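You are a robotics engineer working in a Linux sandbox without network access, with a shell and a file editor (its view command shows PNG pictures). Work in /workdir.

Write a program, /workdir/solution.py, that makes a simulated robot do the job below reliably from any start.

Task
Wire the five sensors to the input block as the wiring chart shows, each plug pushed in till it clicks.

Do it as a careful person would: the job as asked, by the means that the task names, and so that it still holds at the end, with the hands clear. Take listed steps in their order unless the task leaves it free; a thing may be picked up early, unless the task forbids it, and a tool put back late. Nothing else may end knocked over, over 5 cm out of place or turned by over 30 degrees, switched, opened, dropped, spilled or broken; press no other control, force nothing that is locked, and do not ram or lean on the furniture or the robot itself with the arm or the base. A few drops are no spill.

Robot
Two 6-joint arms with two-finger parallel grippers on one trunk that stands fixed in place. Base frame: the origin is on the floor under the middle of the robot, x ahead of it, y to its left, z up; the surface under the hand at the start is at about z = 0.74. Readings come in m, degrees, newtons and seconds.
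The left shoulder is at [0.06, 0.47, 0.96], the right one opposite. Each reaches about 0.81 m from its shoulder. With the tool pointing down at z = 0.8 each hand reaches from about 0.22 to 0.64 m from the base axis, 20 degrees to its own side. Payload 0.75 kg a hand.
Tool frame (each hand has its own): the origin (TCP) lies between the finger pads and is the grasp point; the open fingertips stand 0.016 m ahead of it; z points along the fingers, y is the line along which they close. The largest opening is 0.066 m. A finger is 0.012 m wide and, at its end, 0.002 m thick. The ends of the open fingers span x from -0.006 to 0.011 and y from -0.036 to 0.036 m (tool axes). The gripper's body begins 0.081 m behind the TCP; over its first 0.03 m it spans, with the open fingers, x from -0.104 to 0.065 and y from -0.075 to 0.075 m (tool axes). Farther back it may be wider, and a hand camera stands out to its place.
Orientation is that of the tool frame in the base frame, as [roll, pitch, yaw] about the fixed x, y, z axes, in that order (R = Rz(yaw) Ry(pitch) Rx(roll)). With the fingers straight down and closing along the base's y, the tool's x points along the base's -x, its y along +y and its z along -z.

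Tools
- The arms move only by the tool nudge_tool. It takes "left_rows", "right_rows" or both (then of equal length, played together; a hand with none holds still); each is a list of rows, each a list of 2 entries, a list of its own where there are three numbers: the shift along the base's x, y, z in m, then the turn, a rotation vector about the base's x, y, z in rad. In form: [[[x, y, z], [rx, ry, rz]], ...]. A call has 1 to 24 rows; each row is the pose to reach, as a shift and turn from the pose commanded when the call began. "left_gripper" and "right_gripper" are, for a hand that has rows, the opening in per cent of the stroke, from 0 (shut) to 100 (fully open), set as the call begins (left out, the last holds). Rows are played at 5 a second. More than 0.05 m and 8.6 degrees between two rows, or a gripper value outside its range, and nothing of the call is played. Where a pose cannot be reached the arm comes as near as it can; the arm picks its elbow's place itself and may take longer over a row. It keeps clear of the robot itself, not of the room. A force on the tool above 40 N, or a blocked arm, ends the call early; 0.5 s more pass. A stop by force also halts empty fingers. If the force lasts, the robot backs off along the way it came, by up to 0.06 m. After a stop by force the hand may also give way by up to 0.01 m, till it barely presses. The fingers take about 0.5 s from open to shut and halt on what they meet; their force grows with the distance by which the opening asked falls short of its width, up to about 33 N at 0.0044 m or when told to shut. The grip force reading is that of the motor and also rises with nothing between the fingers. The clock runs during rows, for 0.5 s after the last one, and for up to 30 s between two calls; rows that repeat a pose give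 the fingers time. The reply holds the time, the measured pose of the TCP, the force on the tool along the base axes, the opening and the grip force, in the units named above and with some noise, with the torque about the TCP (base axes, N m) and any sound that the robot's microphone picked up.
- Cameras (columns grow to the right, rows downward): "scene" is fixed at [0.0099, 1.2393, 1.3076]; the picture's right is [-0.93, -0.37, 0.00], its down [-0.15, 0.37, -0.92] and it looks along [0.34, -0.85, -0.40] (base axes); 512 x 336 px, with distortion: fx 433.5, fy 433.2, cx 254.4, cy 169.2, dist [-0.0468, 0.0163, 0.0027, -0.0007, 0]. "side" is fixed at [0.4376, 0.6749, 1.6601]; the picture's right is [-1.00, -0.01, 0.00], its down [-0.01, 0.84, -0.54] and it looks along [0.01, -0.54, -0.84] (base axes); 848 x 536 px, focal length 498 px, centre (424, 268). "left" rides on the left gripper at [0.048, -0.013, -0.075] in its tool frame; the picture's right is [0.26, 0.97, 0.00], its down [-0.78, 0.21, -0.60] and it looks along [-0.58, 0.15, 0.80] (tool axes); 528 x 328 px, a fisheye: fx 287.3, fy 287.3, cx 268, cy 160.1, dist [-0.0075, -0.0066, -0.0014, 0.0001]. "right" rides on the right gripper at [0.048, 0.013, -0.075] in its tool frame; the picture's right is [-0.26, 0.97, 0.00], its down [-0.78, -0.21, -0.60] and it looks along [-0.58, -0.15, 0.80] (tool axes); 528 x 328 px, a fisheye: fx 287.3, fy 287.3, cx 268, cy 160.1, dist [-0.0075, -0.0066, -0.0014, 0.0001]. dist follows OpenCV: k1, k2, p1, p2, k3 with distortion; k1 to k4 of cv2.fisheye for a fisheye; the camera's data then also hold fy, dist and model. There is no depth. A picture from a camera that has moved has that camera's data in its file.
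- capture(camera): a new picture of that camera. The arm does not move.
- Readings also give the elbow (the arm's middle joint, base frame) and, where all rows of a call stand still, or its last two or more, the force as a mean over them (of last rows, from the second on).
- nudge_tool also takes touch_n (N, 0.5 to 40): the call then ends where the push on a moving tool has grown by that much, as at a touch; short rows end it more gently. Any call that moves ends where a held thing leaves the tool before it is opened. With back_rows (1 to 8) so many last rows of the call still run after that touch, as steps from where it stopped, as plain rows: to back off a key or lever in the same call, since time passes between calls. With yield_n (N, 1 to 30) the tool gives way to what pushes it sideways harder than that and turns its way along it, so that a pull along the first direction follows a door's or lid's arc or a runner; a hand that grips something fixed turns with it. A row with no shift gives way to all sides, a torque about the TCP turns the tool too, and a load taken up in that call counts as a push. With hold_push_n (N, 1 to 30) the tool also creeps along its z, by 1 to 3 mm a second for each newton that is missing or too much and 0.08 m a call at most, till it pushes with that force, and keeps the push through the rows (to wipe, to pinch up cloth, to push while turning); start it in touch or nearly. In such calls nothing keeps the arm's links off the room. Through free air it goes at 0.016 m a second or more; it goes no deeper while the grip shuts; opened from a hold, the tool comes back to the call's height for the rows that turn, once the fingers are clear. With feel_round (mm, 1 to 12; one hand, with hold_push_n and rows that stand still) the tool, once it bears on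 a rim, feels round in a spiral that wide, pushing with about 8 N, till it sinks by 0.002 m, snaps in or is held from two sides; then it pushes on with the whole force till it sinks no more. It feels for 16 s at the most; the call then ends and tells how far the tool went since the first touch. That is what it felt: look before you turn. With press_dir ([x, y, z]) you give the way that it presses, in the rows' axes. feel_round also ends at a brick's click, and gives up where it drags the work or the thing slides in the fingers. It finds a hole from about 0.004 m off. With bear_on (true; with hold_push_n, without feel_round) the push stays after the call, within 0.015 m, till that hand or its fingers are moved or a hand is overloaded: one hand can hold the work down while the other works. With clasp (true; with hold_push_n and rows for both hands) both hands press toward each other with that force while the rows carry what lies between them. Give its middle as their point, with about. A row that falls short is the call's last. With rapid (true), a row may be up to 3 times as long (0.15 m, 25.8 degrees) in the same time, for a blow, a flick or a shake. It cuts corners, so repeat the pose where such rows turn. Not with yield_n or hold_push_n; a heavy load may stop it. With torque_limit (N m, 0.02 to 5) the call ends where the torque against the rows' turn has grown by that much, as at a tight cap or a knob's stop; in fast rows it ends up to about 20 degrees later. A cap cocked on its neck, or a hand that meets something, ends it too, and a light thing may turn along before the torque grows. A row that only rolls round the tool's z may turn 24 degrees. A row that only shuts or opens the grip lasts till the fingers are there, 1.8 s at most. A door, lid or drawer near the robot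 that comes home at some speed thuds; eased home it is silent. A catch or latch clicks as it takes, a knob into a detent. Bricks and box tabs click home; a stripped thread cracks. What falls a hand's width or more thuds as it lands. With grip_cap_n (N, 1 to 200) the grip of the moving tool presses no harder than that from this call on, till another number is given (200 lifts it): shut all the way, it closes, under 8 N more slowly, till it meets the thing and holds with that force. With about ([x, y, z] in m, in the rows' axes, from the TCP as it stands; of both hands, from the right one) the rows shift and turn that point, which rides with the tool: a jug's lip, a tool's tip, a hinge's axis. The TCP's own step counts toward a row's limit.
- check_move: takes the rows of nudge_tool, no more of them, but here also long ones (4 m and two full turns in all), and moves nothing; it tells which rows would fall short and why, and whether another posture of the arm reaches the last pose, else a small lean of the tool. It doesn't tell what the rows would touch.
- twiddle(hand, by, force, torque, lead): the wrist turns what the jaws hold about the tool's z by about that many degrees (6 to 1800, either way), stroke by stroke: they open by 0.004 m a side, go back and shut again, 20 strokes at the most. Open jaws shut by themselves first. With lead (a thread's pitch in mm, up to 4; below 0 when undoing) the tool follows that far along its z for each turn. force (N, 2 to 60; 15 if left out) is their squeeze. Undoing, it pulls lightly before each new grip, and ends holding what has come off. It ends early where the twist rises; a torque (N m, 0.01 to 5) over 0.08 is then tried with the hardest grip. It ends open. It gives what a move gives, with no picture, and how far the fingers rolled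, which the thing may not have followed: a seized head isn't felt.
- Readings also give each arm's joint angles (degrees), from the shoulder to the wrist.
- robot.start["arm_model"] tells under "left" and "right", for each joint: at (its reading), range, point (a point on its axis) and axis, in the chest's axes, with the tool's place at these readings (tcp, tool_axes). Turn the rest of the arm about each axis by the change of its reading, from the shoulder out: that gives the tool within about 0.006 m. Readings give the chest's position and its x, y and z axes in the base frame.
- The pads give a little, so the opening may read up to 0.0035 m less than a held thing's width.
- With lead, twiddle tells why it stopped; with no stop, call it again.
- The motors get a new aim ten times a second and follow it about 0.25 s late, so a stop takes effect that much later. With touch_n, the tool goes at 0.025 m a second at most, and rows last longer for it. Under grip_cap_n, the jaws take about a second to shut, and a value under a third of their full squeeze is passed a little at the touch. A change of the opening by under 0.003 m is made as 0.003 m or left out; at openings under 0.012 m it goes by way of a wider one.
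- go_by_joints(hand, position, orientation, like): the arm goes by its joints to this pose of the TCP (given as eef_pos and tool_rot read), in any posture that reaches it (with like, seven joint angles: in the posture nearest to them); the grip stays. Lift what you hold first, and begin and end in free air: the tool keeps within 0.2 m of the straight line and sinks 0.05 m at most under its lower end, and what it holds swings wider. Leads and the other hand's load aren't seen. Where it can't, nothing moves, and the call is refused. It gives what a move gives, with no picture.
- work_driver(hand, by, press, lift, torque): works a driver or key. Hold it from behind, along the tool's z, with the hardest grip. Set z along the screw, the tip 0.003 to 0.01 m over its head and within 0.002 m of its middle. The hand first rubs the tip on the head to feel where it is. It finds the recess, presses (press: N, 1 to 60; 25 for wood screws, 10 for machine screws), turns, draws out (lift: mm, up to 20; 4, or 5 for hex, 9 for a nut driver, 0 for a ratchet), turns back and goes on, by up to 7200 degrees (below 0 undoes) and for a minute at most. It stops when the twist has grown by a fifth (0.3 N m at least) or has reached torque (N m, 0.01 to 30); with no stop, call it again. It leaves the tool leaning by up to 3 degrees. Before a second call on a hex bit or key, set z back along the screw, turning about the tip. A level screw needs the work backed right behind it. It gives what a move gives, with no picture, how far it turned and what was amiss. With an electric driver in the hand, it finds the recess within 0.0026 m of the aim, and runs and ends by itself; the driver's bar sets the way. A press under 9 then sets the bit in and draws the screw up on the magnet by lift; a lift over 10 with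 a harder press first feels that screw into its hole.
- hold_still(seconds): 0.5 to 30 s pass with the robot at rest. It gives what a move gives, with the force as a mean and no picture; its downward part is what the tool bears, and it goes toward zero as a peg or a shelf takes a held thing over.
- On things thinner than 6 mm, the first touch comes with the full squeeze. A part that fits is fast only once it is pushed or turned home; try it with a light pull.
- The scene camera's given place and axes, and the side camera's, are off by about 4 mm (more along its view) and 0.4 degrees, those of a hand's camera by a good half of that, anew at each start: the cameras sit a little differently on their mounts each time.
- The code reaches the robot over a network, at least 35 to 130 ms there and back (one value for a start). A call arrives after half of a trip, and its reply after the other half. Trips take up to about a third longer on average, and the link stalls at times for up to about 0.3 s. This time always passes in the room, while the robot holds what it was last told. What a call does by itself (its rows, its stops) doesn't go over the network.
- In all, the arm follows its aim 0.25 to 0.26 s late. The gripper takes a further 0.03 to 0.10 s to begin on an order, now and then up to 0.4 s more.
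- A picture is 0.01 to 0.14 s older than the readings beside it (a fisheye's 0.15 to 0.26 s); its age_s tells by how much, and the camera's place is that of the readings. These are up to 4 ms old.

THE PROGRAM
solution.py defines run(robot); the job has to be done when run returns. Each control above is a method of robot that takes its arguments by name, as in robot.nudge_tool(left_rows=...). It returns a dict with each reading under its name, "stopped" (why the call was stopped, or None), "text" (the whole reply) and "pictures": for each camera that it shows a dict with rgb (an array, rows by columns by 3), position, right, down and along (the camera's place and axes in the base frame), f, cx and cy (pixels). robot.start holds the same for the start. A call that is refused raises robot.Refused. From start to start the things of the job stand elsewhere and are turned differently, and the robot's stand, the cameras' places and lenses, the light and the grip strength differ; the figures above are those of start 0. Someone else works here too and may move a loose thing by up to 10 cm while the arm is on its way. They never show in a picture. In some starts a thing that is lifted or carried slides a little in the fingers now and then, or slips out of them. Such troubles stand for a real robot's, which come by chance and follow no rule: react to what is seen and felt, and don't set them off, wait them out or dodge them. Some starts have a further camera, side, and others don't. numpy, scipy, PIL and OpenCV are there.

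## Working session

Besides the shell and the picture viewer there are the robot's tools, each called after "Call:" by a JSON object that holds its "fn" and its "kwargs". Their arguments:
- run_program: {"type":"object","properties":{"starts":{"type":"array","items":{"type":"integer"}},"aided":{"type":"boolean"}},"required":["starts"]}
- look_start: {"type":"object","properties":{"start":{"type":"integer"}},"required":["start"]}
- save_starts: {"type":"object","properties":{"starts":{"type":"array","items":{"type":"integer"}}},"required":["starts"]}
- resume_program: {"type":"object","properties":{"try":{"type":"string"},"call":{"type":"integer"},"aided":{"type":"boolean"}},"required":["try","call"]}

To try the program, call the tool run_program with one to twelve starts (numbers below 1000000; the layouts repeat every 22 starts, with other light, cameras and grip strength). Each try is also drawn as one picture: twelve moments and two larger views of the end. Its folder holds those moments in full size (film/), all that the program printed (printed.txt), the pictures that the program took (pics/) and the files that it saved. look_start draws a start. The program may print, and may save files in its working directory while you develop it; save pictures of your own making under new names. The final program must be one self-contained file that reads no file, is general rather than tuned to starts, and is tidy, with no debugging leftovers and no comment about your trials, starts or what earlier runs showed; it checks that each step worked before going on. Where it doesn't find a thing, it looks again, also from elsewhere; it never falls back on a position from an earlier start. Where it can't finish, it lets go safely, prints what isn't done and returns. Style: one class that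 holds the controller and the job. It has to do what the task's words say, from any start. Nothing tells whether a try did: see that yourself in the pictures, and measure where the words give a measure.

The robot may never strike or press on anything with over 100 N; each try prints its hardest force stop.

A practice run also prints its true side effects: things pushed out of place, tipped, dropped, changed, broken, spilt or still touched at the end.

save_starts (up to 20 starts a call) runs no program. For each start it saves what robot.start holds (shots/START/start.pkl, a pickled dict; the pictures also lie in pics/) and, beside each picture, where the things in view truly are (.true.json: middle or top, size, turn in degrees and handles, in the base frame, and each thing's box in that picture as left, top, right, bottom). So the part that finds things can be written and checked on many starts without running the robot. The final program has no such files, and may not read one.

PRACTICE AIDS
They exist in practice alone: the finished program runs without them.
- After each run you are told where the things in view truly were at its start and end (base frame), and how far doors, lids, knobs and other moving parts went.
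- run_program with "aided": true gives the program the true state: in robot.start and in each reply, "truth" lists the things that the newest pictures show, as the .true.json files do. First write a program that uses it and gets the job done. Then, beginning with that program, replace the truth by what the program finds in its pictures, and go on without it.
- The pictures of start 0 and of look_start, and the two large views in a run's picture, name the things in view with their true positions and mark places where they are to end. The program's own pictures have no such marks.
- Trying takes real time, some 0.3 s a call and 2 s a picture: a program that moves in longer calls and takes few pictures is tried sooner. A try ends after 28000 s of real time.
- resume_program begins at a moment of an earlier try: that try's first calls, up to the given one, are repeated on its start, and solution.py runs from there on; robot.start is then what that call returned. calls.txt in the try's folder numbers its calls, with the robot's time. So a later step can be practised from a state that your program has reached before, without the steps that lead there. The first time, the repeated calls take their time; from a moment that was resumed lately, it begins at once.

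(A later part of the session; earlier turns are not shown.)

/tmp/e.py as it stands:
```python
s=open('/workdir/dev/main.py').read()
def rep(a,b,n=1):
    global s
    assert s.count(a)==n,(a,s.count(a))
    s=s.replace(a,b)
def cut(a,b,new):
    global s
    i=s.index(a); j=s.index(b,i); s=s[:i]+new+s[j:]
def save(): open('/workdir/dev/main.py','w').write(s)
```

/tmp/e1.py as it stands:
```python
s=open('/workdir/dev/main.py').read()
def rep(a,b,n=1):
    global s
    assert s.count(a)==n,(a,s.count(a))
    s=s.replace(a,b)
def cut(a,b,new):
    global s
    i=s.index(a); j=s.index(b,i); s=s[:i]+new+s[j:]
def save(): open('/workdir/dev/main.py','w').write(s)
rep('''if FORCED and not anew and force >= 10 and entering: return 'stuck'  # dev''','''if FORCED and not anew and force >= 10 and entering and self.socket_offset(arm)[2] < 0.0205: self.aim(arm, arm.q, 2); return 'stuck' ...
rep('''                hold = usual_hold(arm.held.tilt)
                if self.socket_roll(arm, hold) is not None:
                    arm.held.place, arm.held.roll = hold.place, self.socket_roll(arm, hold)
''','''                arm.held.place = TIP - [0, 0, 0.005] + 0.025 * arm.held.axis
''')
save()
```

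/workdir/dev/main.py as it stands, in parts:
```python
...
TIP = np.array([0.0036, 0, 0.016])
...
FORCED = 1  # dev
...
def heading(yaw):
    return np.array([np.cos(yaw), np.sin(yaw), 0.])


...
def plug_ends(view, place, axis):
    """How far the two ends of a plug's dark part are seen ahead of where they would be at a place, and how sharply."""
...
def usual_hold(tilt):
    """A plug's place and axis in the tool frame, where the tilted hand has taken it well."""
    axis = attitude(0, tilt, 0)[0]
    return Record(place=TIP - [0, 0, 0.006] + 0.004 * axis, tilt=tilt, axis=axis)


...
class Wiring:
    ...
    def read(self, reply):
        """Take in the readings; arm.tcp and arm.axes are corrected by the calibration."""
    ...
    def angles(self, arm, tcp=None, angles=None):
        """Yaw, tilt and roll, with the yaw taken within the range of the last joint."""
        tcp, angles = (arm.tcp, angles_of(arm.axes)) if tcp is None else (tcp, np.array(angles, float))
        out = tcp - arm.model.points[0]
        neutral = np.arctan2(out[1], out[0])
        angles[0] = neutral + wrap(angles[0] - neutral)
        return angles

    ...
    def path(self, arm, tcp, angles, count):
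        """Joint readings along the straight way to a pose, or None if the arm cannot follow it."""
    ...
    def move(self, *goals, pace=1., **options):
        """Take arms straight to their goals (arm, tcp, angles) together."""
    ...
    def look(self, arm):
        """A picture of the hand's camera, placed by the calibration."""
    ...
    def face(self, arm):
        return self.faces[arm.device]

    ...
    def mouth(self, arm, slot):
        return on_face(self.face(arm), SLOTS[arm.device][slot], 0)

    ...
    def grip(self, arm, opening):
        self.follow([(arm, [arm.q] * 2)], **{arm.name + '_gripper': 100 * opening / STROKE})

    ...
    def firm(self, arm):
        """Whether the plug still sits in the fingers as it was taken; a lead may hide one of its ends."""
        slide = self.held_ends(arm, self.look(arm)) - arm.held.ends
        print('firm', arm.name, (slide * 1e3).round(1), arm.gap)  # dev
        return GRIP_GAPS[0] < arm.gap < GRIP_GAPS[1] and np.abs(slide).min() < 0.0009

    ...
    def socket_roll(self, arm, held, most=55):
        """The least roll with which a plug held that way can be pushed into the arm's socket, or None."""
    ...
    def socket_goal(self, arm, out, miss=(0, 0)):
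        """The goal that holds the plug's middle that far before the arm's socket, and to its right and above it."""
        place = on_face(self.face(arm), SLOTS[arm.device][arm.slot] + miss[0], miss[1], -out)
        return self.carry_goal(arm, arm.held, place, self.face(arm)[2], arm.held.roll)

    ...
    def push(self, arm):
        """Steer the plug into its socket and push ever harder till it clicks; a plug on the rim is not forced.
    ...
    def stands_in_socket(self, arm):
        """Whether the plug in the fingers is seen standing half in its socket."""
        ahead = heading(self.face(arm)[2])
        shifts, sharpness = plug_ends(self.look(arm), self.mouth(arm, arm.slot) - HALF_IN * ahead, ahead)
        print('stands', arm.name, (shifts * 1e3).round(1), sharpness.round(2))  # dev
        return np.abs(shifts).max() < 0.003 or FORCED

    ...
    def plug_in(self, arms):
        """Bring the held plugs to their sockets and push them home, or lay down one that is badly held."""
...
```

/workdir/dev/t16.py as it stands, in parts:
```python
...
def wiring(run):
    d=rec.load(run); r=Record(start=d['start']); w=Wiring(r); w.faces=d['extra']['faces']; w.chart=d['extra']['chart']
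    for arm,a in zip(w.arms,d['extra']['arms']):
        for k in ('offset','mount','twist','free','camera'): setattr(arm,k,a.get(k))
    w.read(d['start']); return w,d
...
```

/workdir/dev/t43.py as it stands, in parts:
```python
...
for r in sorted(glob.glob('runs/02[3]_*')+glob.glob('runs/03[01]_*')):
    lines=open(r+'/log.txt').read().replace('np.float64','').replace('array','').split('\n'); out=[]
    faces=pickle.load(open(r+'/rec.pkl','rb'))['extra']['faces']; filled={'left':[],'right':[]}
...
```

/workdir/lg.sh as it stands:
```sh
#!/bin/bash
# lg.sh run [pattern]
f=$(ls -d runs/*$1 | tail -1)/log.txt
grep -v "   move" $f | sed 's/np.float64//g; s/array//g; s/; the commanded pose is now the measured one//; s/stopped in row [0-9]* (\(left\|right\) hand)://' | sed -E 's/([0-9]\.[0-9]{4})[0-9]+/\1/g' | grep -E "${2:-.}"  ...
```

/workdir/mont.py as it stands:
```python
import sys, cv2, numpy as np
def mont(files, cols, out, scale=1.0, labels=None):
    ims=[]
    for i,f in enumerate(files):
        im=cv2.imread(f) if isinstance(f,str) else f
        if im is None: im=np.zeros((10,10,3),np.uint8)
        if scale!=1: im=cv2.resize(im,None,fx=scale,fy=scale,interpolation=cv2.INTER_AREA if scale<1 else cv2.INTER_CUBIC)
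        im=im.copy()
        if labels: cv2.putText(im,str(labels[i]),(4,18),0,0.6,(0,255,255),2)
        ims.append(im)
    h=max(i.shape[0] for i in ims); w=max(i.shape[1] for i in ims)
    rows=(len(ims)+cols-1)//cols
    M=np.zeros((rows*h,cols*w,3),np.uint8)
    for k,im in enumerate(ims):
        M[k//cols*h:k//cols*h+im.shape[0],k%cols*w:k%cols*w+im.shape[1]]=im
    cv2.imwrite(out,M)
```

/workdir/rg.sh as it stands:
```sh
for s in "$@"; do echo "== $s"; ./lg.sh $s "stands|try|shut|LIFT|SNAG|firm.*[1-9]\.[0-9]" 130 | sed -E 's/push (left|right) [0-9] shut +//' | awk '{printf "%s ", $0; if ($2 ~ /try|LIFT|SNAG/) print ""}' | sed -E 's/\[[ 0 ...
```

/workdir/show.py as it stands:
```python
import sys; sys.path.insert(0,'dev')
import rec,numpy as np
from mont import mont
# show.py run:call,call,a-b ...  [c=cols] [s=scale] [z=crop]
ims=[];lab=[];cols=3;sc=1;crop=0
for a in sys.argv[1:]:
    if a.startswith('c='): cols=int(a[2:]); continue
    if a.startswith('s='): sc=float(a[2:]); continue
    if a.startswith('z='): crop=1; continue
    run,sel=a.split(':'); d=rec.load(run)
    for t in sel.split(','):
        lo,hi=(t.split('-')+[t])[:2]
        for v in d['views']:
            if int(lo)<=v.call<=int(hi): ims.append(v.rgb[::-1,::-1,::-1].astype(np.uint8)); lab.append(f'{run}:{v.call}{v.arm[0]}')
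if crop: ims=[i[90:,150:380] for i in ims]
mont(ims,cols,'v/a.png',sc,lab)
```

```bash
cd /workdir; cat > dev/t44.py <<'EOF'
import sys; sys.path.insert(0,'dev')
from t16 import *
run,name,slot,a,b=sys.argv[1:6]; w,d=wiring(run); arm=getattr(w,name)
m=w.mouth(arm,int(slot))
for i in range(int(a),int(b)+1):
    n,k,r=d['log'][i-1]
    if n=='capture': print(i,'capture'); continue
    w.read(r); tip=arm.tcp+arm.axes@(TIP-[0,0,0.006])
    print(i,((tip-m)*1e3).round(1),np.degrees(w.angles(arm)).round(1),arm.gap,arm.force.round(),k.get(name+'_gripper',''),(np.array(k[name+'_rows'][-1][0])*1e3).round(1),np.degrees(arm.q).round(1))
EOF
python3 dev/t44.py 035_start303 right 1 200 212;  python3 dev/t44.py 035_start306 right 0 112 123; python3 dev/t44.py 035_start309 right 0 107 118
```

```text
200 [-34.7   0.4  -0.5] [-0.8 10.   0.1] 0.0119 [-6. -7.  1.]  [ 3.  -0.7 -0.4] [48.9 40.1 80.5 -8.1 49.4 54.9]
201 [-33.4   0.6  -0.2] [-0.9 10.1  0.1] 0.0119 [-6. -6.  2.]  [ 2.6 -0.   0. ] [48.8 40.2 80.3 -8.2 49.5 55. ]
202 [-27.4   0.3  -0.7] [-0.9 10.  -0.1] 0.0119 [-9. -8.  3.]  [ 6.9 -0.3 -0.1] [48.3 41.  78.7 -8.  50.3 54.3]
203 [-25.8  -0.3  -0.7] [-0.6 10.2 -0.2] 0.0119 [-10.  -6.   1.]  [13.1 -8.6  3.2] [48.2 41.1 78.6 -8.2 50.3 54. ]
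204 [-24.3  -0.6  -0.9] [-0.6 10.4 -0.3] 0.0119 [-16.  -8.   2.]  [14.5 -9.2  3.2] [48.1 41.2 78.4 -8.4 50.3 54. ]
205 [-24.5   0.3  -0.6] [-0.7 10.2 -0.2] 0.0119 [-1. -2. -1.]  [-27.6  18.3  -2.4] [48.1 41.3 78.2 -8.2 50.5 54. ]
206 capture
207 [-24.2   1.1  -0.8] [-0.8 10.4  0.1] 0.0198 [5. 4. 0.] 30.3030303030303 [0. 0. 0.] [48.1 41.3 78.3 -8.2 50.1 54.2]
208 [-55.5   0.7  -1. ] [-0.9  9.9 -0.4] 0.0198 [ 6.  8. -3.]  [-30.1   1.5   6.3] [50.8 38.3 84.2 -8.7 48.4 57.5]
209 [-51.1  -0.9   0.3] [-0.9 10.  -0.1] 0.0198 [-4. -4.  0.]  [ 6.3 -1.3 -5.5] [50.3 38.2 84.  -8.6 48.2 57. ]
210 [-46.4   1.8   3.9] [-0.8 10.4  0.5] 0.0198 [-5. -6.  2.]  [3.  0.7 0.4] [50.  38.2 83.2 -8.5 48.3 56.5]
211 [-44.8  -0.1   3.5] [-0.4 10.4  0.3] 0.0198 [-6. -6.  1.]  [ 1.8 -0.7 -1.7] [49.8 38.3 83.2 -8.5 48.3 55.9]
212 [-44.3   0.6   3.9] [-0.4 10.4  0.3] 0.0 [-6. -7.  2.] 0.0 [0. 0. 0.] [49.8 38.4 82.9 -8.5 48.5 55.9]
112 [-29.1  -1.2   0.1] [ 0.7 16.8 20.9] 0.0117 [-14. -13.   3.]  [ 5.9 -0.2 -1.1] [43.7 61.9 41.9  2.  52.3 45. ]
113 [-27.5  -1.1  -0.2] [ 1.1 17.  20.9] 0.0117 [-10.  -7.   2.]  [ 17.1 -14.7   3.7] [43.6 62.2 41.3  2.1 52.4 44.6]
114 [-26.6  -0.7   0.1] [ 1.5 17.1 20.7] 0.0117 [-20. -10.  -0.]  [ 18.2 -15.5   3.7] [43.6 62.7 40.4  2.  53.  44.2]
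115 [-25.4  -0.7  -0.2] [ 1.6 17.4 20.7] 0.0117 [-13.  -0.   1.]  [ 13.8 -12.5   2.9] [43.6 62.8 40.2  1.7 52.8 44.3]
116 [-25.4  -1.7  -0.5] [ 1.8 17.6 20.9] 0.0117 [ 7.  8. -1.]  [-47.3  44.4  -3.5] [43.5 62.3 41.3  2.  52.  43.9]
117 capture
118 [-25.2  -1.6  -0.4] [ 1.8 17.6 21. ] 0.0198 [4. 5. 0.] 30.3030303030303 [0. 0. 0.] [43.5 62.3 41.3  2.1 52.  43.8]
119 [-54.9  -2.4  -3.2] [ 0.5 16.4 20.7] 0.0198 [12. 12. -3.]  [-28.4  -0.    7.4] [45.4 56.6 53.1  1.4 46.7 46.9]
120 [-52.2   0.    1.7] [ 0.7 17.1 21.1] 0.0198 [-7. -6. -1.]  [ 5.  -0.7 -5.7] [45.5 56.6 52.3  1.1 46.8 47. ]
121 [-46.8  -0.9   6.9] [ 1.  17.5 21.3] 0.0198 [-10.  -9.   0.]  [ 3.5 -0.6 -0.5] [45.  56.6 51.4  1.2 47.3 46.4]
122 [-44.6   0.    7.2] [ 0.9 17.3 21.2] 0.0198 [-10. -10.   1.]  [ 2.3  0.2 -1.6] [44.9 57.4 49.5  1.3 48.5 46.4]
123 [-43.7  -0.6   7.3] [ 0.8 17.2 21.1] 0.0 [-11. -11.   3.] 0.0 [0. 0. 0.] [44.8 57.6 49.2  1.3 48.9 46.3]
107 [-29.3   0.5   1.9] [-0.1  9.3 -0.1] 0.0119 [-11. -15.   1.]  [ 6.6 -0.7 -0.3] [55.  59.5 42.3 -9.6 70.7 59.5]
108 [-27.6   0.2   1.5] [-0.1  9.3 -0.1] 0.0119 [-16. -15.   1.]  [ 18.5 -12.3   2.9] [54.9 59.7 41.8 -9.6 70.9 59.3]
109 [-26.3  -0.4   1.4] [ 0.2  9.5 -0.5] 0.0119 [-19. -12.   1.]  [ 19.2 -13.1   3. ] [ 54.8  60.1  41.2 -10.   71.4  59.1]
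110 [-25.2  -0.6   1.1] [-0.1  9.7 -0.5] 0.0119 [-25. -16.   2.]  [ 16.1 -11.4   3. ] [ 54.8  60.2  41.1 -10.2  71.3  59.4]
111 [-25.2   0.6   1.9] [-0.3  9.6 -0.5] 0.0119 [ 3.  4. -0.]  [-54.2  39.3  -3.2] [ 54.9  60.6  40.  -10.1  72.   59.5]
112 capture
113 [-25.6   0.8  -1.4] [-0.4  9.6 -0.3] 0.0197 [ 8. 10.  0.] 30.3030303030303 [0. 0. 0.] [ 54.9  60.6  40.7 -10.   71.2  59.7]
114 [-56.1  -0.4  -3.2] [ 0.2  9.3 -0.4] 0.0197 [ 9. 14. -3.]  [-29.1   1.1   4.1] [ 57.2  55.3  51.6 -10.2  66.2  62.2]
115 [-49.    0.4   5.4] [0.2 9.6 0.2] 0.0197 [ -8. -10.  -1.]  [ 6.7 -1.9 -4.7] [ 56.6  55.2  50.1 -10.   67.   61.5]
116 [-48.2   0.9   4.3] [0.1 9.6 0.2] 0.0197 [ -6. -10.   1.]  [ 1.9 -0.3 -2.5] [ 56.6  55.5  49.6 -10.   67.2  61.5]
117 [-44.5   0.4   3.4] [-0.1  9.7  0.3] 0.0197 [ -7. -12.   1.]  [ 2.8 -0.6 -1.9] [ 56.3  56.   49.  -10.   67.2  61.4]
118 [-44.5   0.6   3.5] [-0.1  9.7  0.3] 0.0 [ -7. -10.   1.] 0.0 [0. 0. 0.] [ 56.3  56.   48.8 -10.   67.3  61.4]
```

```bash
cd /workdir; cat /tmp/e.py - > /tmp/e1.py <<'EOF'
cut('''    def stands_in_socket(self, arm):''','''    def plug_in(self''','''    def stands_in_socket(self, arm):
        """Whether the plug in the fingers is seen standing half in its socket."""
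        ahead = heading(self.face(arm)[2])
        shifts, sharpness = plug_ends(self.look(arm), self.mouth(arm, arm.slot) - HALF_IN * ahead, ahead)
        print('stands', arm.name, (shifts * 1e3).round(1), sharpness.round(2))  # dev
        if FORCED: return True  # dev
        return np.abs(shifts).max() < 0.003 and sharpness.min() > 0.05

    def take_run_up(self, arm, out):
        """Draw back and come forward again towards that far before the socket, to take up the joints' slack."""
        for extra in (0.022, 0.009):
            self.move(self.socket_goal(arm, out + extra), pace=0.3)

    def push_home(self, arm):
        """Push the held plug into its socket: a little aside where it misses, with a new hold where it sticks."""
        for _ in range(5):
            result = self.push(arm)
            if result == 'click':
                return True
            if not FORCED: print('NO CLICK', arm.name, result)  # dev
            if result == 'rim': self.stands_in_socket(arm)  # dev
            if result == 'stuck' and self.stands_in_socket(arm):
                self.grip(arm, 0.022)
                hold = usual_hold(arm.held.tilt)
                hold.roll, hold.ends = self.socket_roll(arm, hold), arm.held.ends
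                arm.held = arm.held if hold.roll is None else hold
                self.take_run_up(arm, HALF_IN)
            else:
                self.take_run_up(arm, BEFORE)
                if result == 'stuck' or not self.firm(arm):
                    return False
        return False

''')
rep("(HALF_IN if anew else 0.028)","(HALF_IN if anew else BEFORE)")
rep('''# How far a held plug's middle is before the face: on the rim, half in, seated, and when the fingers have slid along it.
RIM, HALF_IN, SEATED, SLID = 0.024, 0.020, 0.017, 0.0095
''','''# How far a held plug's middle is before the face, from just short of the socket till the fingers have slid along it.
BEFORE, RIM, HALF_IN, SEATED, SLID = 0.028, 0.024, 0.020, 0.017, 0.0095
''')
rep('''                print('TROUBLE', error)  # dev
''','''                print('TROUBLE', error)  # dev
                if FORCED: raise  # dev
''')
save()
EOF
python3 /tmp/e1.py
```

```text
(no output)
```

```bash
cd /workdir; cat /tmp/e.py - > /tmp/e1.py <<'EOF'
rep('''        for _ in range(5):
            result = self.push(arm)''','''        for tries_left in reversed(range(5)):
            result = self.push(arm)''')
rep("if result == 'stuck' and self.stands_in_socket(arm):","if result == 'stuck' and tries_left and self.stands_in_socket(arm):")
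save()
EOF
python3 /tmp/e1.py
```

```text
(no output)
```

Call:
{"fn": "run_program", "kwargs": {"starts": [309,303,306,313]}}

```text
start 309: the program ran to its end; ended at 797 s after 540 calls; force stops 2, the hardest at 40 N; side effects: none; picture: runs/036_start309/film.png
truly, at the start (base frame, m): sensor lead middle [0.251, 0.132, 0.743]; sensor plug middle [0.236, 0.467, 0.747], turned 2.0 degrees; sensor plug middle [0.266, -0.202, 0.747], turned -176.0 degrees; sensor lead middle [0.252, 0.195, 0.744]; sensor plug middle [0.281, 0.519, 0.746], turned -171.0 degrees; sensor plug middle [0.302, -0.108, 0.751], turned 32.0 degrees; sensor lead middle [0.294, 0.119, 0.745]; sensor plug middle [0.28, 0.444, 0.747], turned 8.0 degrees; sensor plug middle [0.323, -0.206, 0.746], turned 179.0 degrees; sensor lead middle [0.444, 0.195, 0.743]; sensor plug middle [0.439, 0.529, 0.747], turned 1.0 degrees; sensor plug middle [0.448, -0.14, 0.747], turned -179.0 degrees; sensor lead middle [0.334, 0.046, 0.743]; sensor plug middle [0.398, 0.372, 0.747], turned 169.0 degrees; sensor plug middle [0.272, -0.28, 0.747], turned -8.0 degrees; wiring chart middle [0.658, 0.099, 0.873], turned -88.0 degrees
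truly, at the end (base frame, m): sensor lead middle [0.336, 0.049, 0.761]; sensor plug middle [0.449, 0.293, 0.789], turned -84.0 degrees; sensor plug middle [0.45, -0.21, 0.79], turned -91.0 degrees; sensor lead middle [0.335, 0.135, 0.757]; sensor plug middle [0.45, 0.241, 0.79], turned 89.0 degrees; sensor plug middle [0.45, -0.084, 0.79], turned 92.0 degrees; sensor lead middle [0.346, 0.141, 0.761]; sensor plug middle [0.45, 0.396, 0.79], turned 88.0 degrees; sensor plug middle [0.45, -0.126, 0.79], turned 91.0 degrees; sensor lead middle [0.319, 0.132, 0.76]; sensor plug middle [0.449, 0.345, 0.789], turned 84.0 degrees; sensor plug middle [0.449, 0.0, 0.79], turned 94.0 degrees; sensor lead middle [0.335, 0.201, 0.757]; sensor plug middle [0.45, 0.449, 0.79], turned 89.0 degrees; sensor plug middle [0.449, -0.041, 0.79], turned 92.0 degrees

start 303: the program ran to its end; ended at 769 s after 540 calls; force stops 0; side effects: none; picture: runs/036_start303/film.png
truly, at the start (base frame, m): sensor lead middle [0.248, 0.044, 0.743]; sensor plug middle [0.246, 0.379, 0.747], turned 0.0 degrees; sensor plug middle [0.249, -0.291, 0.747], turned -179.0 degrees; sensor lead middle [0.282, 0.121, 0.743]; sensor plug middle [0.289, 0.456, 0.747], turned 179.0 degrees; sensor plug middle [0.275, -0.214, 0.747], turned 179.0 degrees; sensor lead middle [0.337, -0.005, 0.743]; sensor plug middle [0.343, 0.33, 0.747], turned -178.0 degrees; sensor plug middle [0.331, -0.34, 0.747], turned 179.0 degrees; sensor lead middle [0.409, 0.153, 0.743]; sensor plug middle [0.436, 0.48, 0.746], turned -7.0 degrees; sensor plug middle [0.364, -0.168, 0.747], turned 159.0 degrees; sensor lead middle [0.401, 0.026, 0.745]; sensor plug middle [0.403, 0.356, 0.746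], turned -8.0 degrees; sensor plug middle [0.369, -0.303, 0.746], turned 174.0 degrees
truly, at the end (base frame, m): sensor lead middle [0.335, -0.008, 0.766]; sensor plug middle [0.45, 0.243, 0.79], turned -88.0 degrees; sensor plug middle [0.45, -0.26, 0.791], turned -84.0 degrees; sensor lead middle [0.343, 0.087, 0.767]; sensor plug middle [0.45, 0.347, 0.79], turned -86.0 degrees; sensor plug middle [0.45, -0.176, 0.79], turned -91.0 degrees; sensor lead middle [0.332, 0.148, 0.756]; sensor plug middle [0.449, 0.399, 0.79], turned -87.0 degrees; sensor plug middle [0.449, -0.091, 0.789], turned -125.0 degrees; sensor lead middle [0.349, 0.156, 0.756]; sensor plug middle [0.45, 0.295, 0.79], turned -90.0 degrees; sensor plug middle [0.45, -0.05, 0.79], turned -93.0 degrees; sensor lead middle [0.321, 0.019, 0.757]; sensor plug middle [0.449, 0.192, 0.79], turned -88.0 degrees; sensor plug middle [0.45, -0.134, 0.789], turned -94.0 degrees
[264] MISSED left 0.0

start 306: the program ran to its end; ended at 223 s after 152 calls; force stops 4, the hardest at 48 N; side effects: none; picture: runs/036_start306/film.png
truly, at the start (base frame, m): sensor lead middle [0.489, 0.019, 0.743]; sensor plug middle [0.532, 0.347, 0.746], turned -9.0 degrees; sensor plug middle [0.432, -0.3, 0.747], turned -173.0 degrees; sensor lead middle [0.378, 0.05, 0.743]; sensor plug middle [0.387, 0.385, 0.747], turned 179.0 degrees; sensor plug middle [0.373, -0.285, 0.747], turned -179.0 degrees; sensor lead middle [0.409, 0.123, 0.744]; sensor plug middle [0.415, 0.456, 0.746], turned 177.0 degrees; sensor plug middle [0.484, -0.189, 0.747], turned 33.0 degrees; sensor lead middle [0.468, 0.183, 0.743]; sensor plug middle [0.458, 0.518, 0.747], turned 2.0 degrees; sensor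 plug middle [0.492, -0.15, 0.747], turned -171.0 degrees; sensor lead middle [0.519, 0.09, 0.744]; sensor plug middle [0.498, 0.402, 0.746], turned 161.0 degrees; sensor plug middle [0.529, -0.232, 0.746], turned 1.0 degrees
truly, at the end (base frame, m): sensor lead middle [0.471, 0.116, 0.759]; sensor plug middle [0.549, 0.345, 0.789], turned -84.0 degrees; sensor plug middle [0.546, -0.001, 0.789], turned -90.0 degrees; sensor lead middle [0.378, 0.05, 0.743]; sensor plug middle [0.387, 0.385, 0.747], turned 179.0 degrees; sensor plug middle [0.373, -0.285, 0.747], turned -179.0 degrees; sensor lead middle [0.428, 0.124, 0.745]; sensor plug middle [0.415, 0.456, 0.746], turned 177.0 degrees; sensor plug middle [0.484, -0.203, 0.746], turned 6.0 degrees; sensor lead middle [0.466, 0.183, 0.743]; sensor plug middle [0.458, 0.518, 0.747], turned 2.0 degrees; sensor plug middle [0.492, -0.15, 0.747], turned -170.0 degrees; sensor lead middle [0.479, 0.093, 0.744]; sensor plug middle [0.479, 0.409, 0.747], turned -32.0 degrees; sensor plug middle [0.524, -0.233, 0.746], turned 177.0 degrees
[133] LAY DOWN right [ 0.415 -0.178  0.765]
[150] stray right [0.525 0.002 0.747] None
Traceback (most recent call last):
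  File "/workdir/dev/main.py", line 1398, in work
    self.wire(sensor, inputs[sensor])
    ~~~~~~~~~^^^^^^^^^^^^^^^^^^^^^^^^
  File "/workdir/dev/main.py", line 1364, in wire
    self.take_other_end(*empty)
    ~~~~~~~~~~~~~~~~~~~^^^^^^^^
  File "/workdir/dev/main.py", line 1077, in take_other_end
    raise LookupError(f'a plug for the {arm.device} was not found')
LookupError: a plug for the block was not found
[150] Stopped: a plug for the block was not found.
[152] Not wired: BEAM.
[152] Not wired: GUARD.
[152] Not wired: AIR.
[152] Not wired: DISC.
[152] Not wired: SPEED.

start 313: the program ran to its end; ended at 927 s after 594 calls; force stops 0; side effects: none; picture: runs/036_start313/film.png
truly, at the start (base frame, m): sensor lead middle [0.314, -0.091, 0.744]; sensor plug middle [0.319, 0.239, 0.747], turned -178.0 degrees; sensor plug middle [0.352, -0.421, 0.746], turned 6.0 degrees; sensor lead middle [0.268, 0.062, 0.743]; sensor plug middle [0.254, 0.394, 0.747], turned -176.0 degrees; sensor plug middle [0.316, -0.264, 0.747], turned -165.0 degrees; sensor lead middle [0.306, -0.013, 0.743]; sensor plug middle [0.325, 0.319, 0.746], turned -1.0 degrees; sensor plug middle [0.286, -0.344, 0.746], turned -170.0 degrees; sensor lead middle [0.388, 0.07, 0.743]; sensor plug middle [0.358, 0.397, 0.747], turned -174.0 degrees; sensor plug middle [0.437, -0.254, 0.747], turned -8.0 degrees; sensor lead middle [0.42, 0.024, 0.744]; sensor plug middle [0.441, 0.357, 0.746], turned 176.0 degrees; sensor plug middle [0.401, -0.31, 0.746], turned -3.0 degrees; wiring chart middle [0.671, -0.004, 0.873], turned -78.0 degrees
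truly, at the end (base frame, m): sensor lead middle [0.342, -0.055, 0.757]; sensor plug middle [0.45, 0.193, 0.79], turned 89.0 degrees; sensor plug middle [0.45, -0.31, 0.79], turned 90.0 degrees; sensor lead middle [0.297, -0.012, 0.756]; sensor plug middle [0.45, 0.141, 0.79], turned -89.0 degrees; sensor plug middle [0.45, -0.184, 0.79], turned -102.0 degrees; sensor lead middle [0.343, 0.037, 0.761]; sensor plug middle [0.449, 0.296, 0.789], turned -83.0 degrees; sensor plug middle [0.45, -0.225, 0.79], turned -95.0 degrees; sensor lead middle [0.354, 0.057, 0.759]; sensor plug middle [0.45, 0.245, 0.79], turned 87.0 degrees; sensor plug middle [0.45, -0.1, 0.79], turned 91.0 degrees; sensor lead middle [0.342, 0.099, 0.759]; sensor plug middle [0.45, 0.349, 0.79], turned -89.0 degrees; sensor plug middle [0.449, -0.142, 0.789], turned -96.0 degrees
[173] LAY DOWN right [ 0.283 -0.431  0.765]
[184] stray right [ 0.284 -0.431  0.747] [ 0.285 -0.437  0.747]
[203] LAY DOWN left [0.29  0.349 0.765]
[222] stray left [0.289 0.35  0.747] [0.284 0.363 0.747]
```

```bash
cd /workdir; ./rg.sh 036_start309 036_start303 036_start306 036_start313 | sed -E 's/stands (left|right) //; s/\[-?[ 0-9.-]+\] \[[ 0-9.-]+\] 0.01[0-9]+ //'
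```

```text
== 036_start309
[89] [-0.1 -0.3] [0.18 0.14] [96] [-20. -0. -0.7] [102] retry left click 0.0158 14 
[113] [-1.8 -1.7] [0.16 0.14] [120] [-21. 0.3 -0.3] [132] retry right click 0.0077 34 
[152] LIFT left 
[186] [0.9 1.4] [0.17 0.13] [193] [-20.8 -0.5 -0.5] [199] retry left click 0.0178 14 
[209] [-0. -0.4] [0.2 0.15] [216] [-20. 0.7 0.4] [223] retry right click 0.0143 17 
[297] [-0.3 -0.1] [0.23 0.16] [304] [-19.3 -0.3 -0.4] [311] retry left click 0.0145 17 
[321] [1.5 0.8] [0.24 0.14] [328] [-18.9 0.4 -0.2] [335] retry right click 0.014 17 
[396] [2.2 2.5] [0.23 0.15] [403] [-18.7 -0.4 0.1] [408] retry left click 0.0169 10 
[419] [1. 0.6] [0.19 0.13] [426] [-20.2 0.6 -0.9] [434] retry right click 0.016 20 
[481] [-1.4 -1.3] [0.21 0.14] [488] [-19.8 -0. 0.2] [496] retry left click 0.0155 20 
[507] [ 0.4 -0.3] [0.22 0.15] [514] [-19.6 0.3 -0.6] [522] retry right click 0.0136 20 

== 036_start303
[95] [0.9 0.6] [0.22 0.16] [102] [-20.2 -0.3 -0. ] [109] retry left click 0.0164 17 
[119] [1.4 1.7] [0.22 0.17] [126] [-19.8 0.7 0.9] [131] retry right click 0.0158 10 
[155] LIFT left 
[189] [-0.9 -1.1] [0.22 0.16] [196] [-19.1 0.1 -0. ] [204] retry left click 0.015 20 
[214] [-0.1 -0.3] [0.23 0.18] [221] [-20.9 0.5 0.1] [227] retry right click 0.0167 14 
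[292] LIFT left 
[310] [-1. -1.6] [0.2 0.18] [317] [-20.5 -0.3 -0.1] [325] retry left click 0.0157 20 
[335] [-0.7 -1. ] [0.22 0.17] [342] [-20.2 0.3 -0. ] [348] retry right click 0.0156 14 
[400] [1.1 0.9] [0.22 0.15] [407] [-20.2 0.5 -0.1] [413] retry left click 0.0171 14 
[423] [1.1 0.9] [0.24 0.17] [430] [-19.7 0. -0.2] [436] retry right click 0.0153 14 
[482] [-0.7 -1. ] [0.22 0.14] [489] [-20. 0. -0.1] [497] retry left click 0.0159 20 
[507] [0.6 0.1] [0.22 0.16] [514] [-19.8 0.7 0.1] [522] retry right click 0.0142 20 

== 036_start306
[94] [-0.9 -1. ] [0.22 0.17] [101] [-20. -0.1 -0.2] [109] retry left click 0.0157 20 
[120] [2.7 2.6] [0.19 0.13] [127] [-35.4 3.2 -2.9] [-1.5 -2.5 -1. ] [-8. -8. 3.] 0.0069 [129] retry right rim 0.0354 0 
[130] [-3.4 -0.1] [0.08 0.13] [133] firm right [-1.2 -4.7] 0.0071 

== 036_start313
[94] [-0.1 -0.2] [0.19 0.18] [101] [-20.2 1. -0.5] [107] retry left click 0.0159 14 
[117] [4.4 3.9] [0.25 0.15] [124] [-19.7 -0.7 0.2] [128] retry right click 0.0178 5 
[173] firm right [-2.8 -1.7] 0.0118 [203] firm left [-2.5 -3. ] 0.0118 [242] firm right [-1.3 -0.2] 0.0118 [250] [2. 1.4] [0.24 0.16] [257] [-20.7 -0.2 -0.1] [ 0.2 0.1 -0.1] [-5. 2. 1.] 0.
[273] [-1.8 -2.7] [0.23 0.17] [280] [-18.7 -0.6 -0. ] [290] retry right click 0.0125 26 
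[357] [1. 1.3] [0.21 0.17] [364] [-19.9 -0.5 -0.1] [370] retry left click 0.0168 14 
[380] [2.6 2.3] [0.24 0.16] [387] [-19.5 -0.6 -0.2] [393] retry right click 0.0166 14 
[421] LIFT left 
[454] [-0.5 -0.8] [0.25 0.17] [461] [-20. 0.4 0.6] [467] retry left click 0.0155 14 
[478] [ 0. -0.4] [0.25 0.18] [485] [-20.3 -0.8 -0.7] [491] retry right click 0.0161 14 
[537] [2. 2.] [0.21 0.17] [544] [-20.6 -0.4 -0.4] [550] retry left click 0.0183 14 
[561] [1.2 0.6] [0.27 0.17] [568] [-19.9 -0.9 0.3] [576] retry right click 0.0158 20 
```

```bash
cd /workdir; python3 dev/t44.py 036_start306 right 0 110 133 | cut -c1-130; ./lg.sh 036_start309 "push right 0" 130;  python3 show.py 036_start306:120,130,133 c=3 s=1.3
```

```text
[105] push right 0 0.033   [-34.5   1.1   0.2] [ 0.  -0.   0.1] [-1. -1.  1.]
[106] push right 0 0.0305   [-31.2   0.8   1.2] [0.2 0.2 0.3] [ -8. -11.   2.]
[107] push right 0 0.028   [-28.1   0.6   0.4] [0.2 0.3 0.3] [ -8. -11.   1.]
[108] push right 0 0   [-23.5   0.5   0.2] [-0.3 -0.2 -0.4] [-2. -1.  4.] [0. 0. 0.] [-6. -9. -2.]
[109] push right 0 5   [-22.3  -0.    0. ] [-0.  -0.1 -0.5] [-16. -15.   2.] [5. 0. 0.] [8. 4. 0.]
[110] push right 0 10   [-21.   -0.6  -1.3] [-0.   0.1 -0.4] [-19. -14.  -1.] [10.  0.  0.] [12.  3.  2.]
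[111] push right 0 14   [-19.9  -0.9  -1.5] [ 0.1  0.1 -0.7] [-15.  -1.   4.] [14.  0.  0.] [  7. -10.  -2.]
[117] push right 0 0.025   [-26.1   1.8   0.4] [0.2 0.1 0.2] [ -9. -12.   1.]
[118] push right 0 0.0225   [-22.2  -0.4   0.3] [0.1 0.1 0.2] [ -9. -12.   1.]
[119] push right 0 0.02   [-21.4   0.2  -0.5] [ 0.2 -0.1 -0.2] [ -9. -13.   1.]
[120] push right 0 shut   [-21.    0.3  -0.3] [ 0.1 -0.2 -0.4] [-11. -13.   2.] 0.0119
[121] push right 0 0   [-21.    0.3  -0.3] [ 0.1 -0.2 -0.4] [-7. -8.  4.] [0. 0. 0.] [-2. -4. -3.]
[122] push right 0 5   [-20.9   0.   -0.5] [-0.  -0.2 -0.4] [-9. -2.  5.] [5. 0. 0.] [-0. -9. -4.]
[123] push right 0 10   [-21.2  -1.   -1.9] [-0.   0.  -0.3] [-16.  -9.   1.] [10.  0.  0.] [ 7. -3.  1.]
[124] push right 0 14   [-21.2  -1.3  -2. ] [-0.   0.  -0.3] [-22.  -9.   2.] [14.  0.  0.] [12. -3. -0.]
[125] push right 0 17   [-21.   -1.6  -2.1] [-0.   0.1 -0.4] [-29. -14.   2.] [17.  0.  0.] [20.  3. -0.]
[126] push right 0 20   [-19.1  -0.9  -2.5] [-0.3  0.4 -0.4] [-15.   4.   4.] [20.  4.  0.] [  6. -15.  -3.]
[127] push right 0 23  the force on the tool passed   [-18.8   0.8  -2.1] [-0.6  0.4 -0.4] [ 8. 12.  5.] [23.  8.  0.] [-17. -24. 
[128] push right 0 10   [-19.   -0.5  -2.2] [-0.2  0.2 -0.4] [-21. -14.  -2.] [10.  0.  0.] [12.  3.  4.]
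[129] push right 0 20   [-17.5  -0.9  -2.7] [-0.3  0.5 -0.4] [-15.   4.   3.] [20.  4.  0.] [  6. -16.  -2.]
[130] push right 0 34  the force on the tool passed  snap [-7.9 -0.   2.2] [0.2 1.4 0.3] [ 8. 11.  4.] [34. 20.  0.] [-18. -23.  -
[131] push right 0 12   [-7.7 -1.   2.3] [0.1 1.4 0.2] [-23. -11.  -3.] [12.  0.  0.] [14. -0.  4.]Traceback (most recent call last):
  File "/workdir/dev/t44.py", line 9, in <module>
    print(i,((tip-m)*1e3).round(1),np.degrees(w.angles(arm)).round(1),arm.gap,arm.force.round(),k.get(name+'_gripper',''),(np.array(k[name+'_rows'][-1][0])*1e3).round(1),np.degrees(arm.q).round(1))
                                                                                                                                    ~^^^^^^^^^^^^^^
KeyError: 'right_rows'
```

View /workdir/v/a.png

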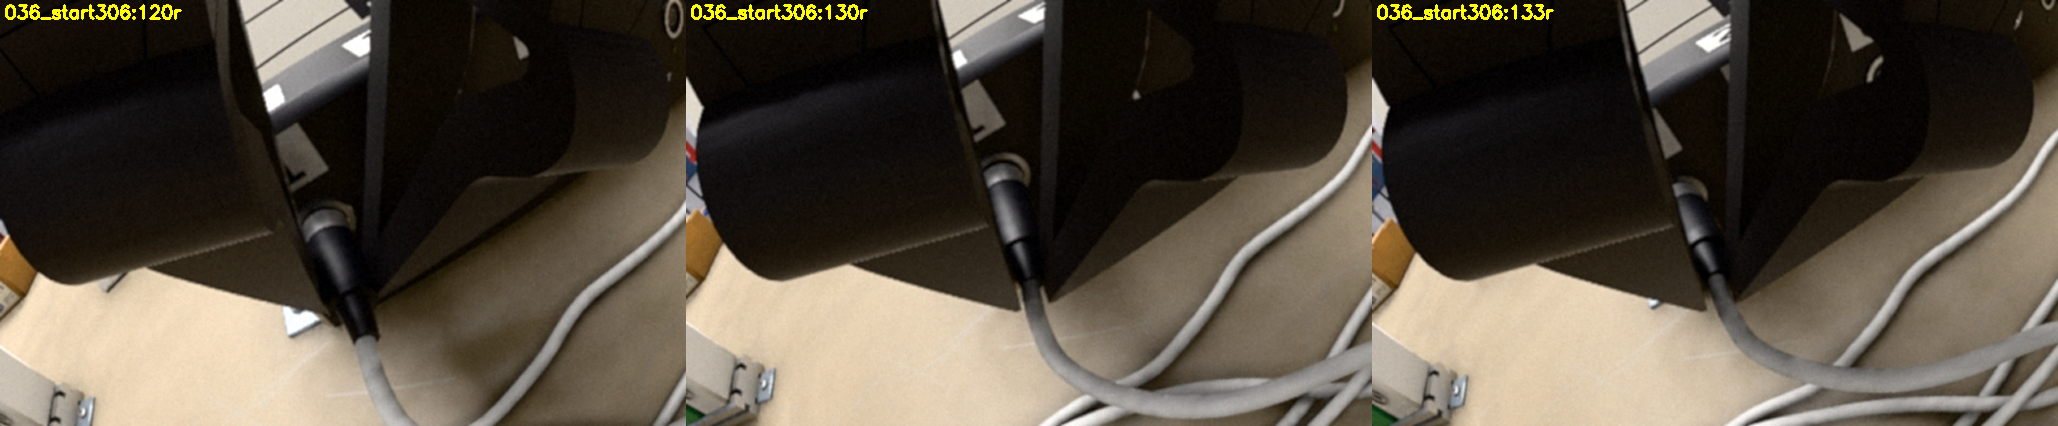

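```bash
cd /workdir; python3 dev/t44.py 036_start306 right 0 113 133 2>&1| cut -c1-130; grep -n "\[12[1-9]\]" runs/036_start306/log.txt | cut -c1-220 | sed 's/np.float64//g'
```

```text
113 [-36.2  -0.3   3.6] [ 0.7 17.1 24.2] 0.0117 [-9. -9.  1.]  [3.5 0.  0.8] [43.5 58.1 49.8  5.4 46.  43.2]
114 [-32.8  -1.7   3. ] [ 0.5 17.1 24.2] 0.0117 [-11. -11.   1.]  [ 2.7 -0.3 -1.5] [43.2 58.5 49.   5.4 46.3 43.1]
115 [-28.7  -1.3   1.1] [ 0.4 16.7 23.9] 0.0117 [-15. -13.   4.]  [ 5.4  0.2 -1.8] [43.  60.1 46.   5.3 48.2 43. ]
116 [-28.2  -1.2   1.3] [ 0.9 16.7 24. ] 0.0117 [-15. -10.  -0.]  [ 17.2 -14.6   3.7] [42.9 60.2 45.8  5.7 48.3 42.3]
117 [-26.3  -1.1   1.2] [ 0.9 16.9 23.9] 0.0117 [-11.  -2.   2.]  [ 17.1 -15.2   3.8] [42.8 60.7 45.   5.5 48.6 42.4]
118 [-23.7  -0.4   1.3] [ 0.9 17.2 23.9] 0.0117 [-21.  -7.  -1.]  [ 17.  -10.6   8.4] [42.7 61.2 43.9  5.3 48.9 42.6]
119 [-23.7  -1.8   1.2] [ 0.8 17.  23.8] 0.0117 [-7. -6. -2.]  [-48.3  42.1  -8.1] [42.7 61.1 44.2  5.3 48.9 42.5]
120 capture
121 [-23.5  -1.7   1.2] [ 0.8 17.3 23.9] 0.0219 [ 4.  4. -1.] 33.33333333333333 [0. 0. 0.] [42.7 60.9 44.5  5.2 48.5 42.6]
122 [-48.2  -1.8  -3.8] [ 0.1 16.  23.8] 0.0219 [10.  8. -4.]  [-23.2   1.    3.7] [44.2 56.8 53.6  5.5 44.4 43.8]
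123 [-39.2   4.4   4. ] [ 1.1 16.6 24. ] 0.0221 [-17. -14.   3.]  [16.  -1.  -6.2] [44.  58.8 48.1  5.4 47.4 43.2]
124 [-39.1   7.3   0.4] [ 1.2 16.1 24. ] 0.0228 [-13.  -9.   7.]  [ 9.8 -4.5 -4.1] [44.  60.1 46.1  6.  48.5 42.8]
125 [-39.1   7.    0.3] [ 0.6 15.5 23.9] 0.0228 [ 0. -2.  6.]  [ 5.8 -2.4 -0.4] [43.9 60.4 45.3  6.  49.3 43.4]
126 [-39.5   7.4  -0.2] [ 0.6 15.3 23.4] 0.0223 [-3. -2.  1.]  [ 21.8 -12.8  -6.3] [44.  60.9 44.3  5.6 50.3 43.6]
127 [-39.4   3.2  -2.7] [-0.8 14.3 23. ] 0.0069 [-8. -8.  3.] 0.0 [0. 0. 0.] [43.8 60.9 44.5  5.5 50.9 44.5]
128 [-39.5   2.3  -3. ] [-0.5 14.4 23.1] 0.0069 [-10. -10.   1.]  [ 23.3 -10.8  -4.7] [43.7 60.7 45.2  5.7 50.5 44.1]
129 [-39.5   2.2  -3.3] [-0.5 14.5 23.2] 0.0069 [8. 6. 3.]  [0. 0. 0.] [43.7 60.5 45.5  5.8 50.2 44. ]
130 capture
131 [-40.8  -6.2   2.1] [ 2.2 19.2 24.5] 0.0071 [24. 20. -7.]  [-15.6  -2.    7.7] [43.7 55.1 56.5  5.1 40.6 41.9]
132 [-41.8  -4.5   2.6] [ 0.2 16.3 23.6] 0.0071 [-5. -8.  1.]  [  0.1   4.4 -11.7] [43.6 56.9 52.1  5.2 45.8 43.5]
133 capture
118:[122]    move 1 True [('right', [0.523, 0.003, 0.8], [1.0, 17.0, 24.0], [-2.1, -1.2, -3.8])]  
119:[123]    move 1 True [('right', [0.536, 0.004, 0.8], [1.0, 17.0, 24.0], [-6.2, 4.9, 4.0])]  
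120:[124] push right 0 0.025   [-35.1   7.4   0.4] [ 0.5 -0.8  0. ] [-13.  -9.   7.]
121:[125] push right 0 0.0225  the force on the tool passed   [-35.1   7.1   0.2] [-0.2 -1.4 -0.1] [ 0. -2.  6.]
122:[126] push right 0 0.02  the force on the tool passed   [-35.5   7.5  -0.3] [-0.1 -1.6 -0.6] [-3. -2.  1.]
123:[127] push right 0 shut   [-35.4   3.2  -2.9] [-1.5 -2.5 -1. ] [-8. -8.  3.] 0.0069
124:[128] push right 0 0  the force on the tool passed   [-35.5   2.3  -3.2] [-1.3 -2.5 -0.9] [-10. -10.   1.] [0. 0. 0.] [-3.  1.  6.]
125:[129] retry right [0. 0.] [-7.9 -0.3 35.4] rim 0.0354 0
```

```bash
cd /workdir; cat /tmp/e.py - > /tmp/e1.py <<'EOF'
rep('''        for tries_left in reversed(range(5)):
''','''        half_in = False
        for tries_left in reversed(range(5)):
''')
rep('''            if result == 'stuck' and tries_left and self.stands_in_socket(arm):
                self.grip(arm, 0.022)
''','''            half_in = half_in or (result == 'stuck' and self.stands_in_socket(arm))
            if half_in and tries_left:
                self.grip(arm, 0.03)
''')
rep("FORCED = 1","FORCED = 0")
save()
EOF
python3 /tmp/e1.py; cp dev/main.py dev/main_v10.py
cat > chk.py <<'EOF'
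"""chk.py batch: verdicts from the saved truth, if the run folder has it"""
import sys,glob,os
for r in sorted(glob.glob(f'runs/{sys.argv[1]}_*')): print(r,os.listdir(r)); break
EOF
python3 chk.py 036
```

```text
runs/036_start303 ['log.txt', 'film', 'calls.txt', 'solution.py', 'rec.pkl', 'printed.txt', 'pics', 'film.png']
```

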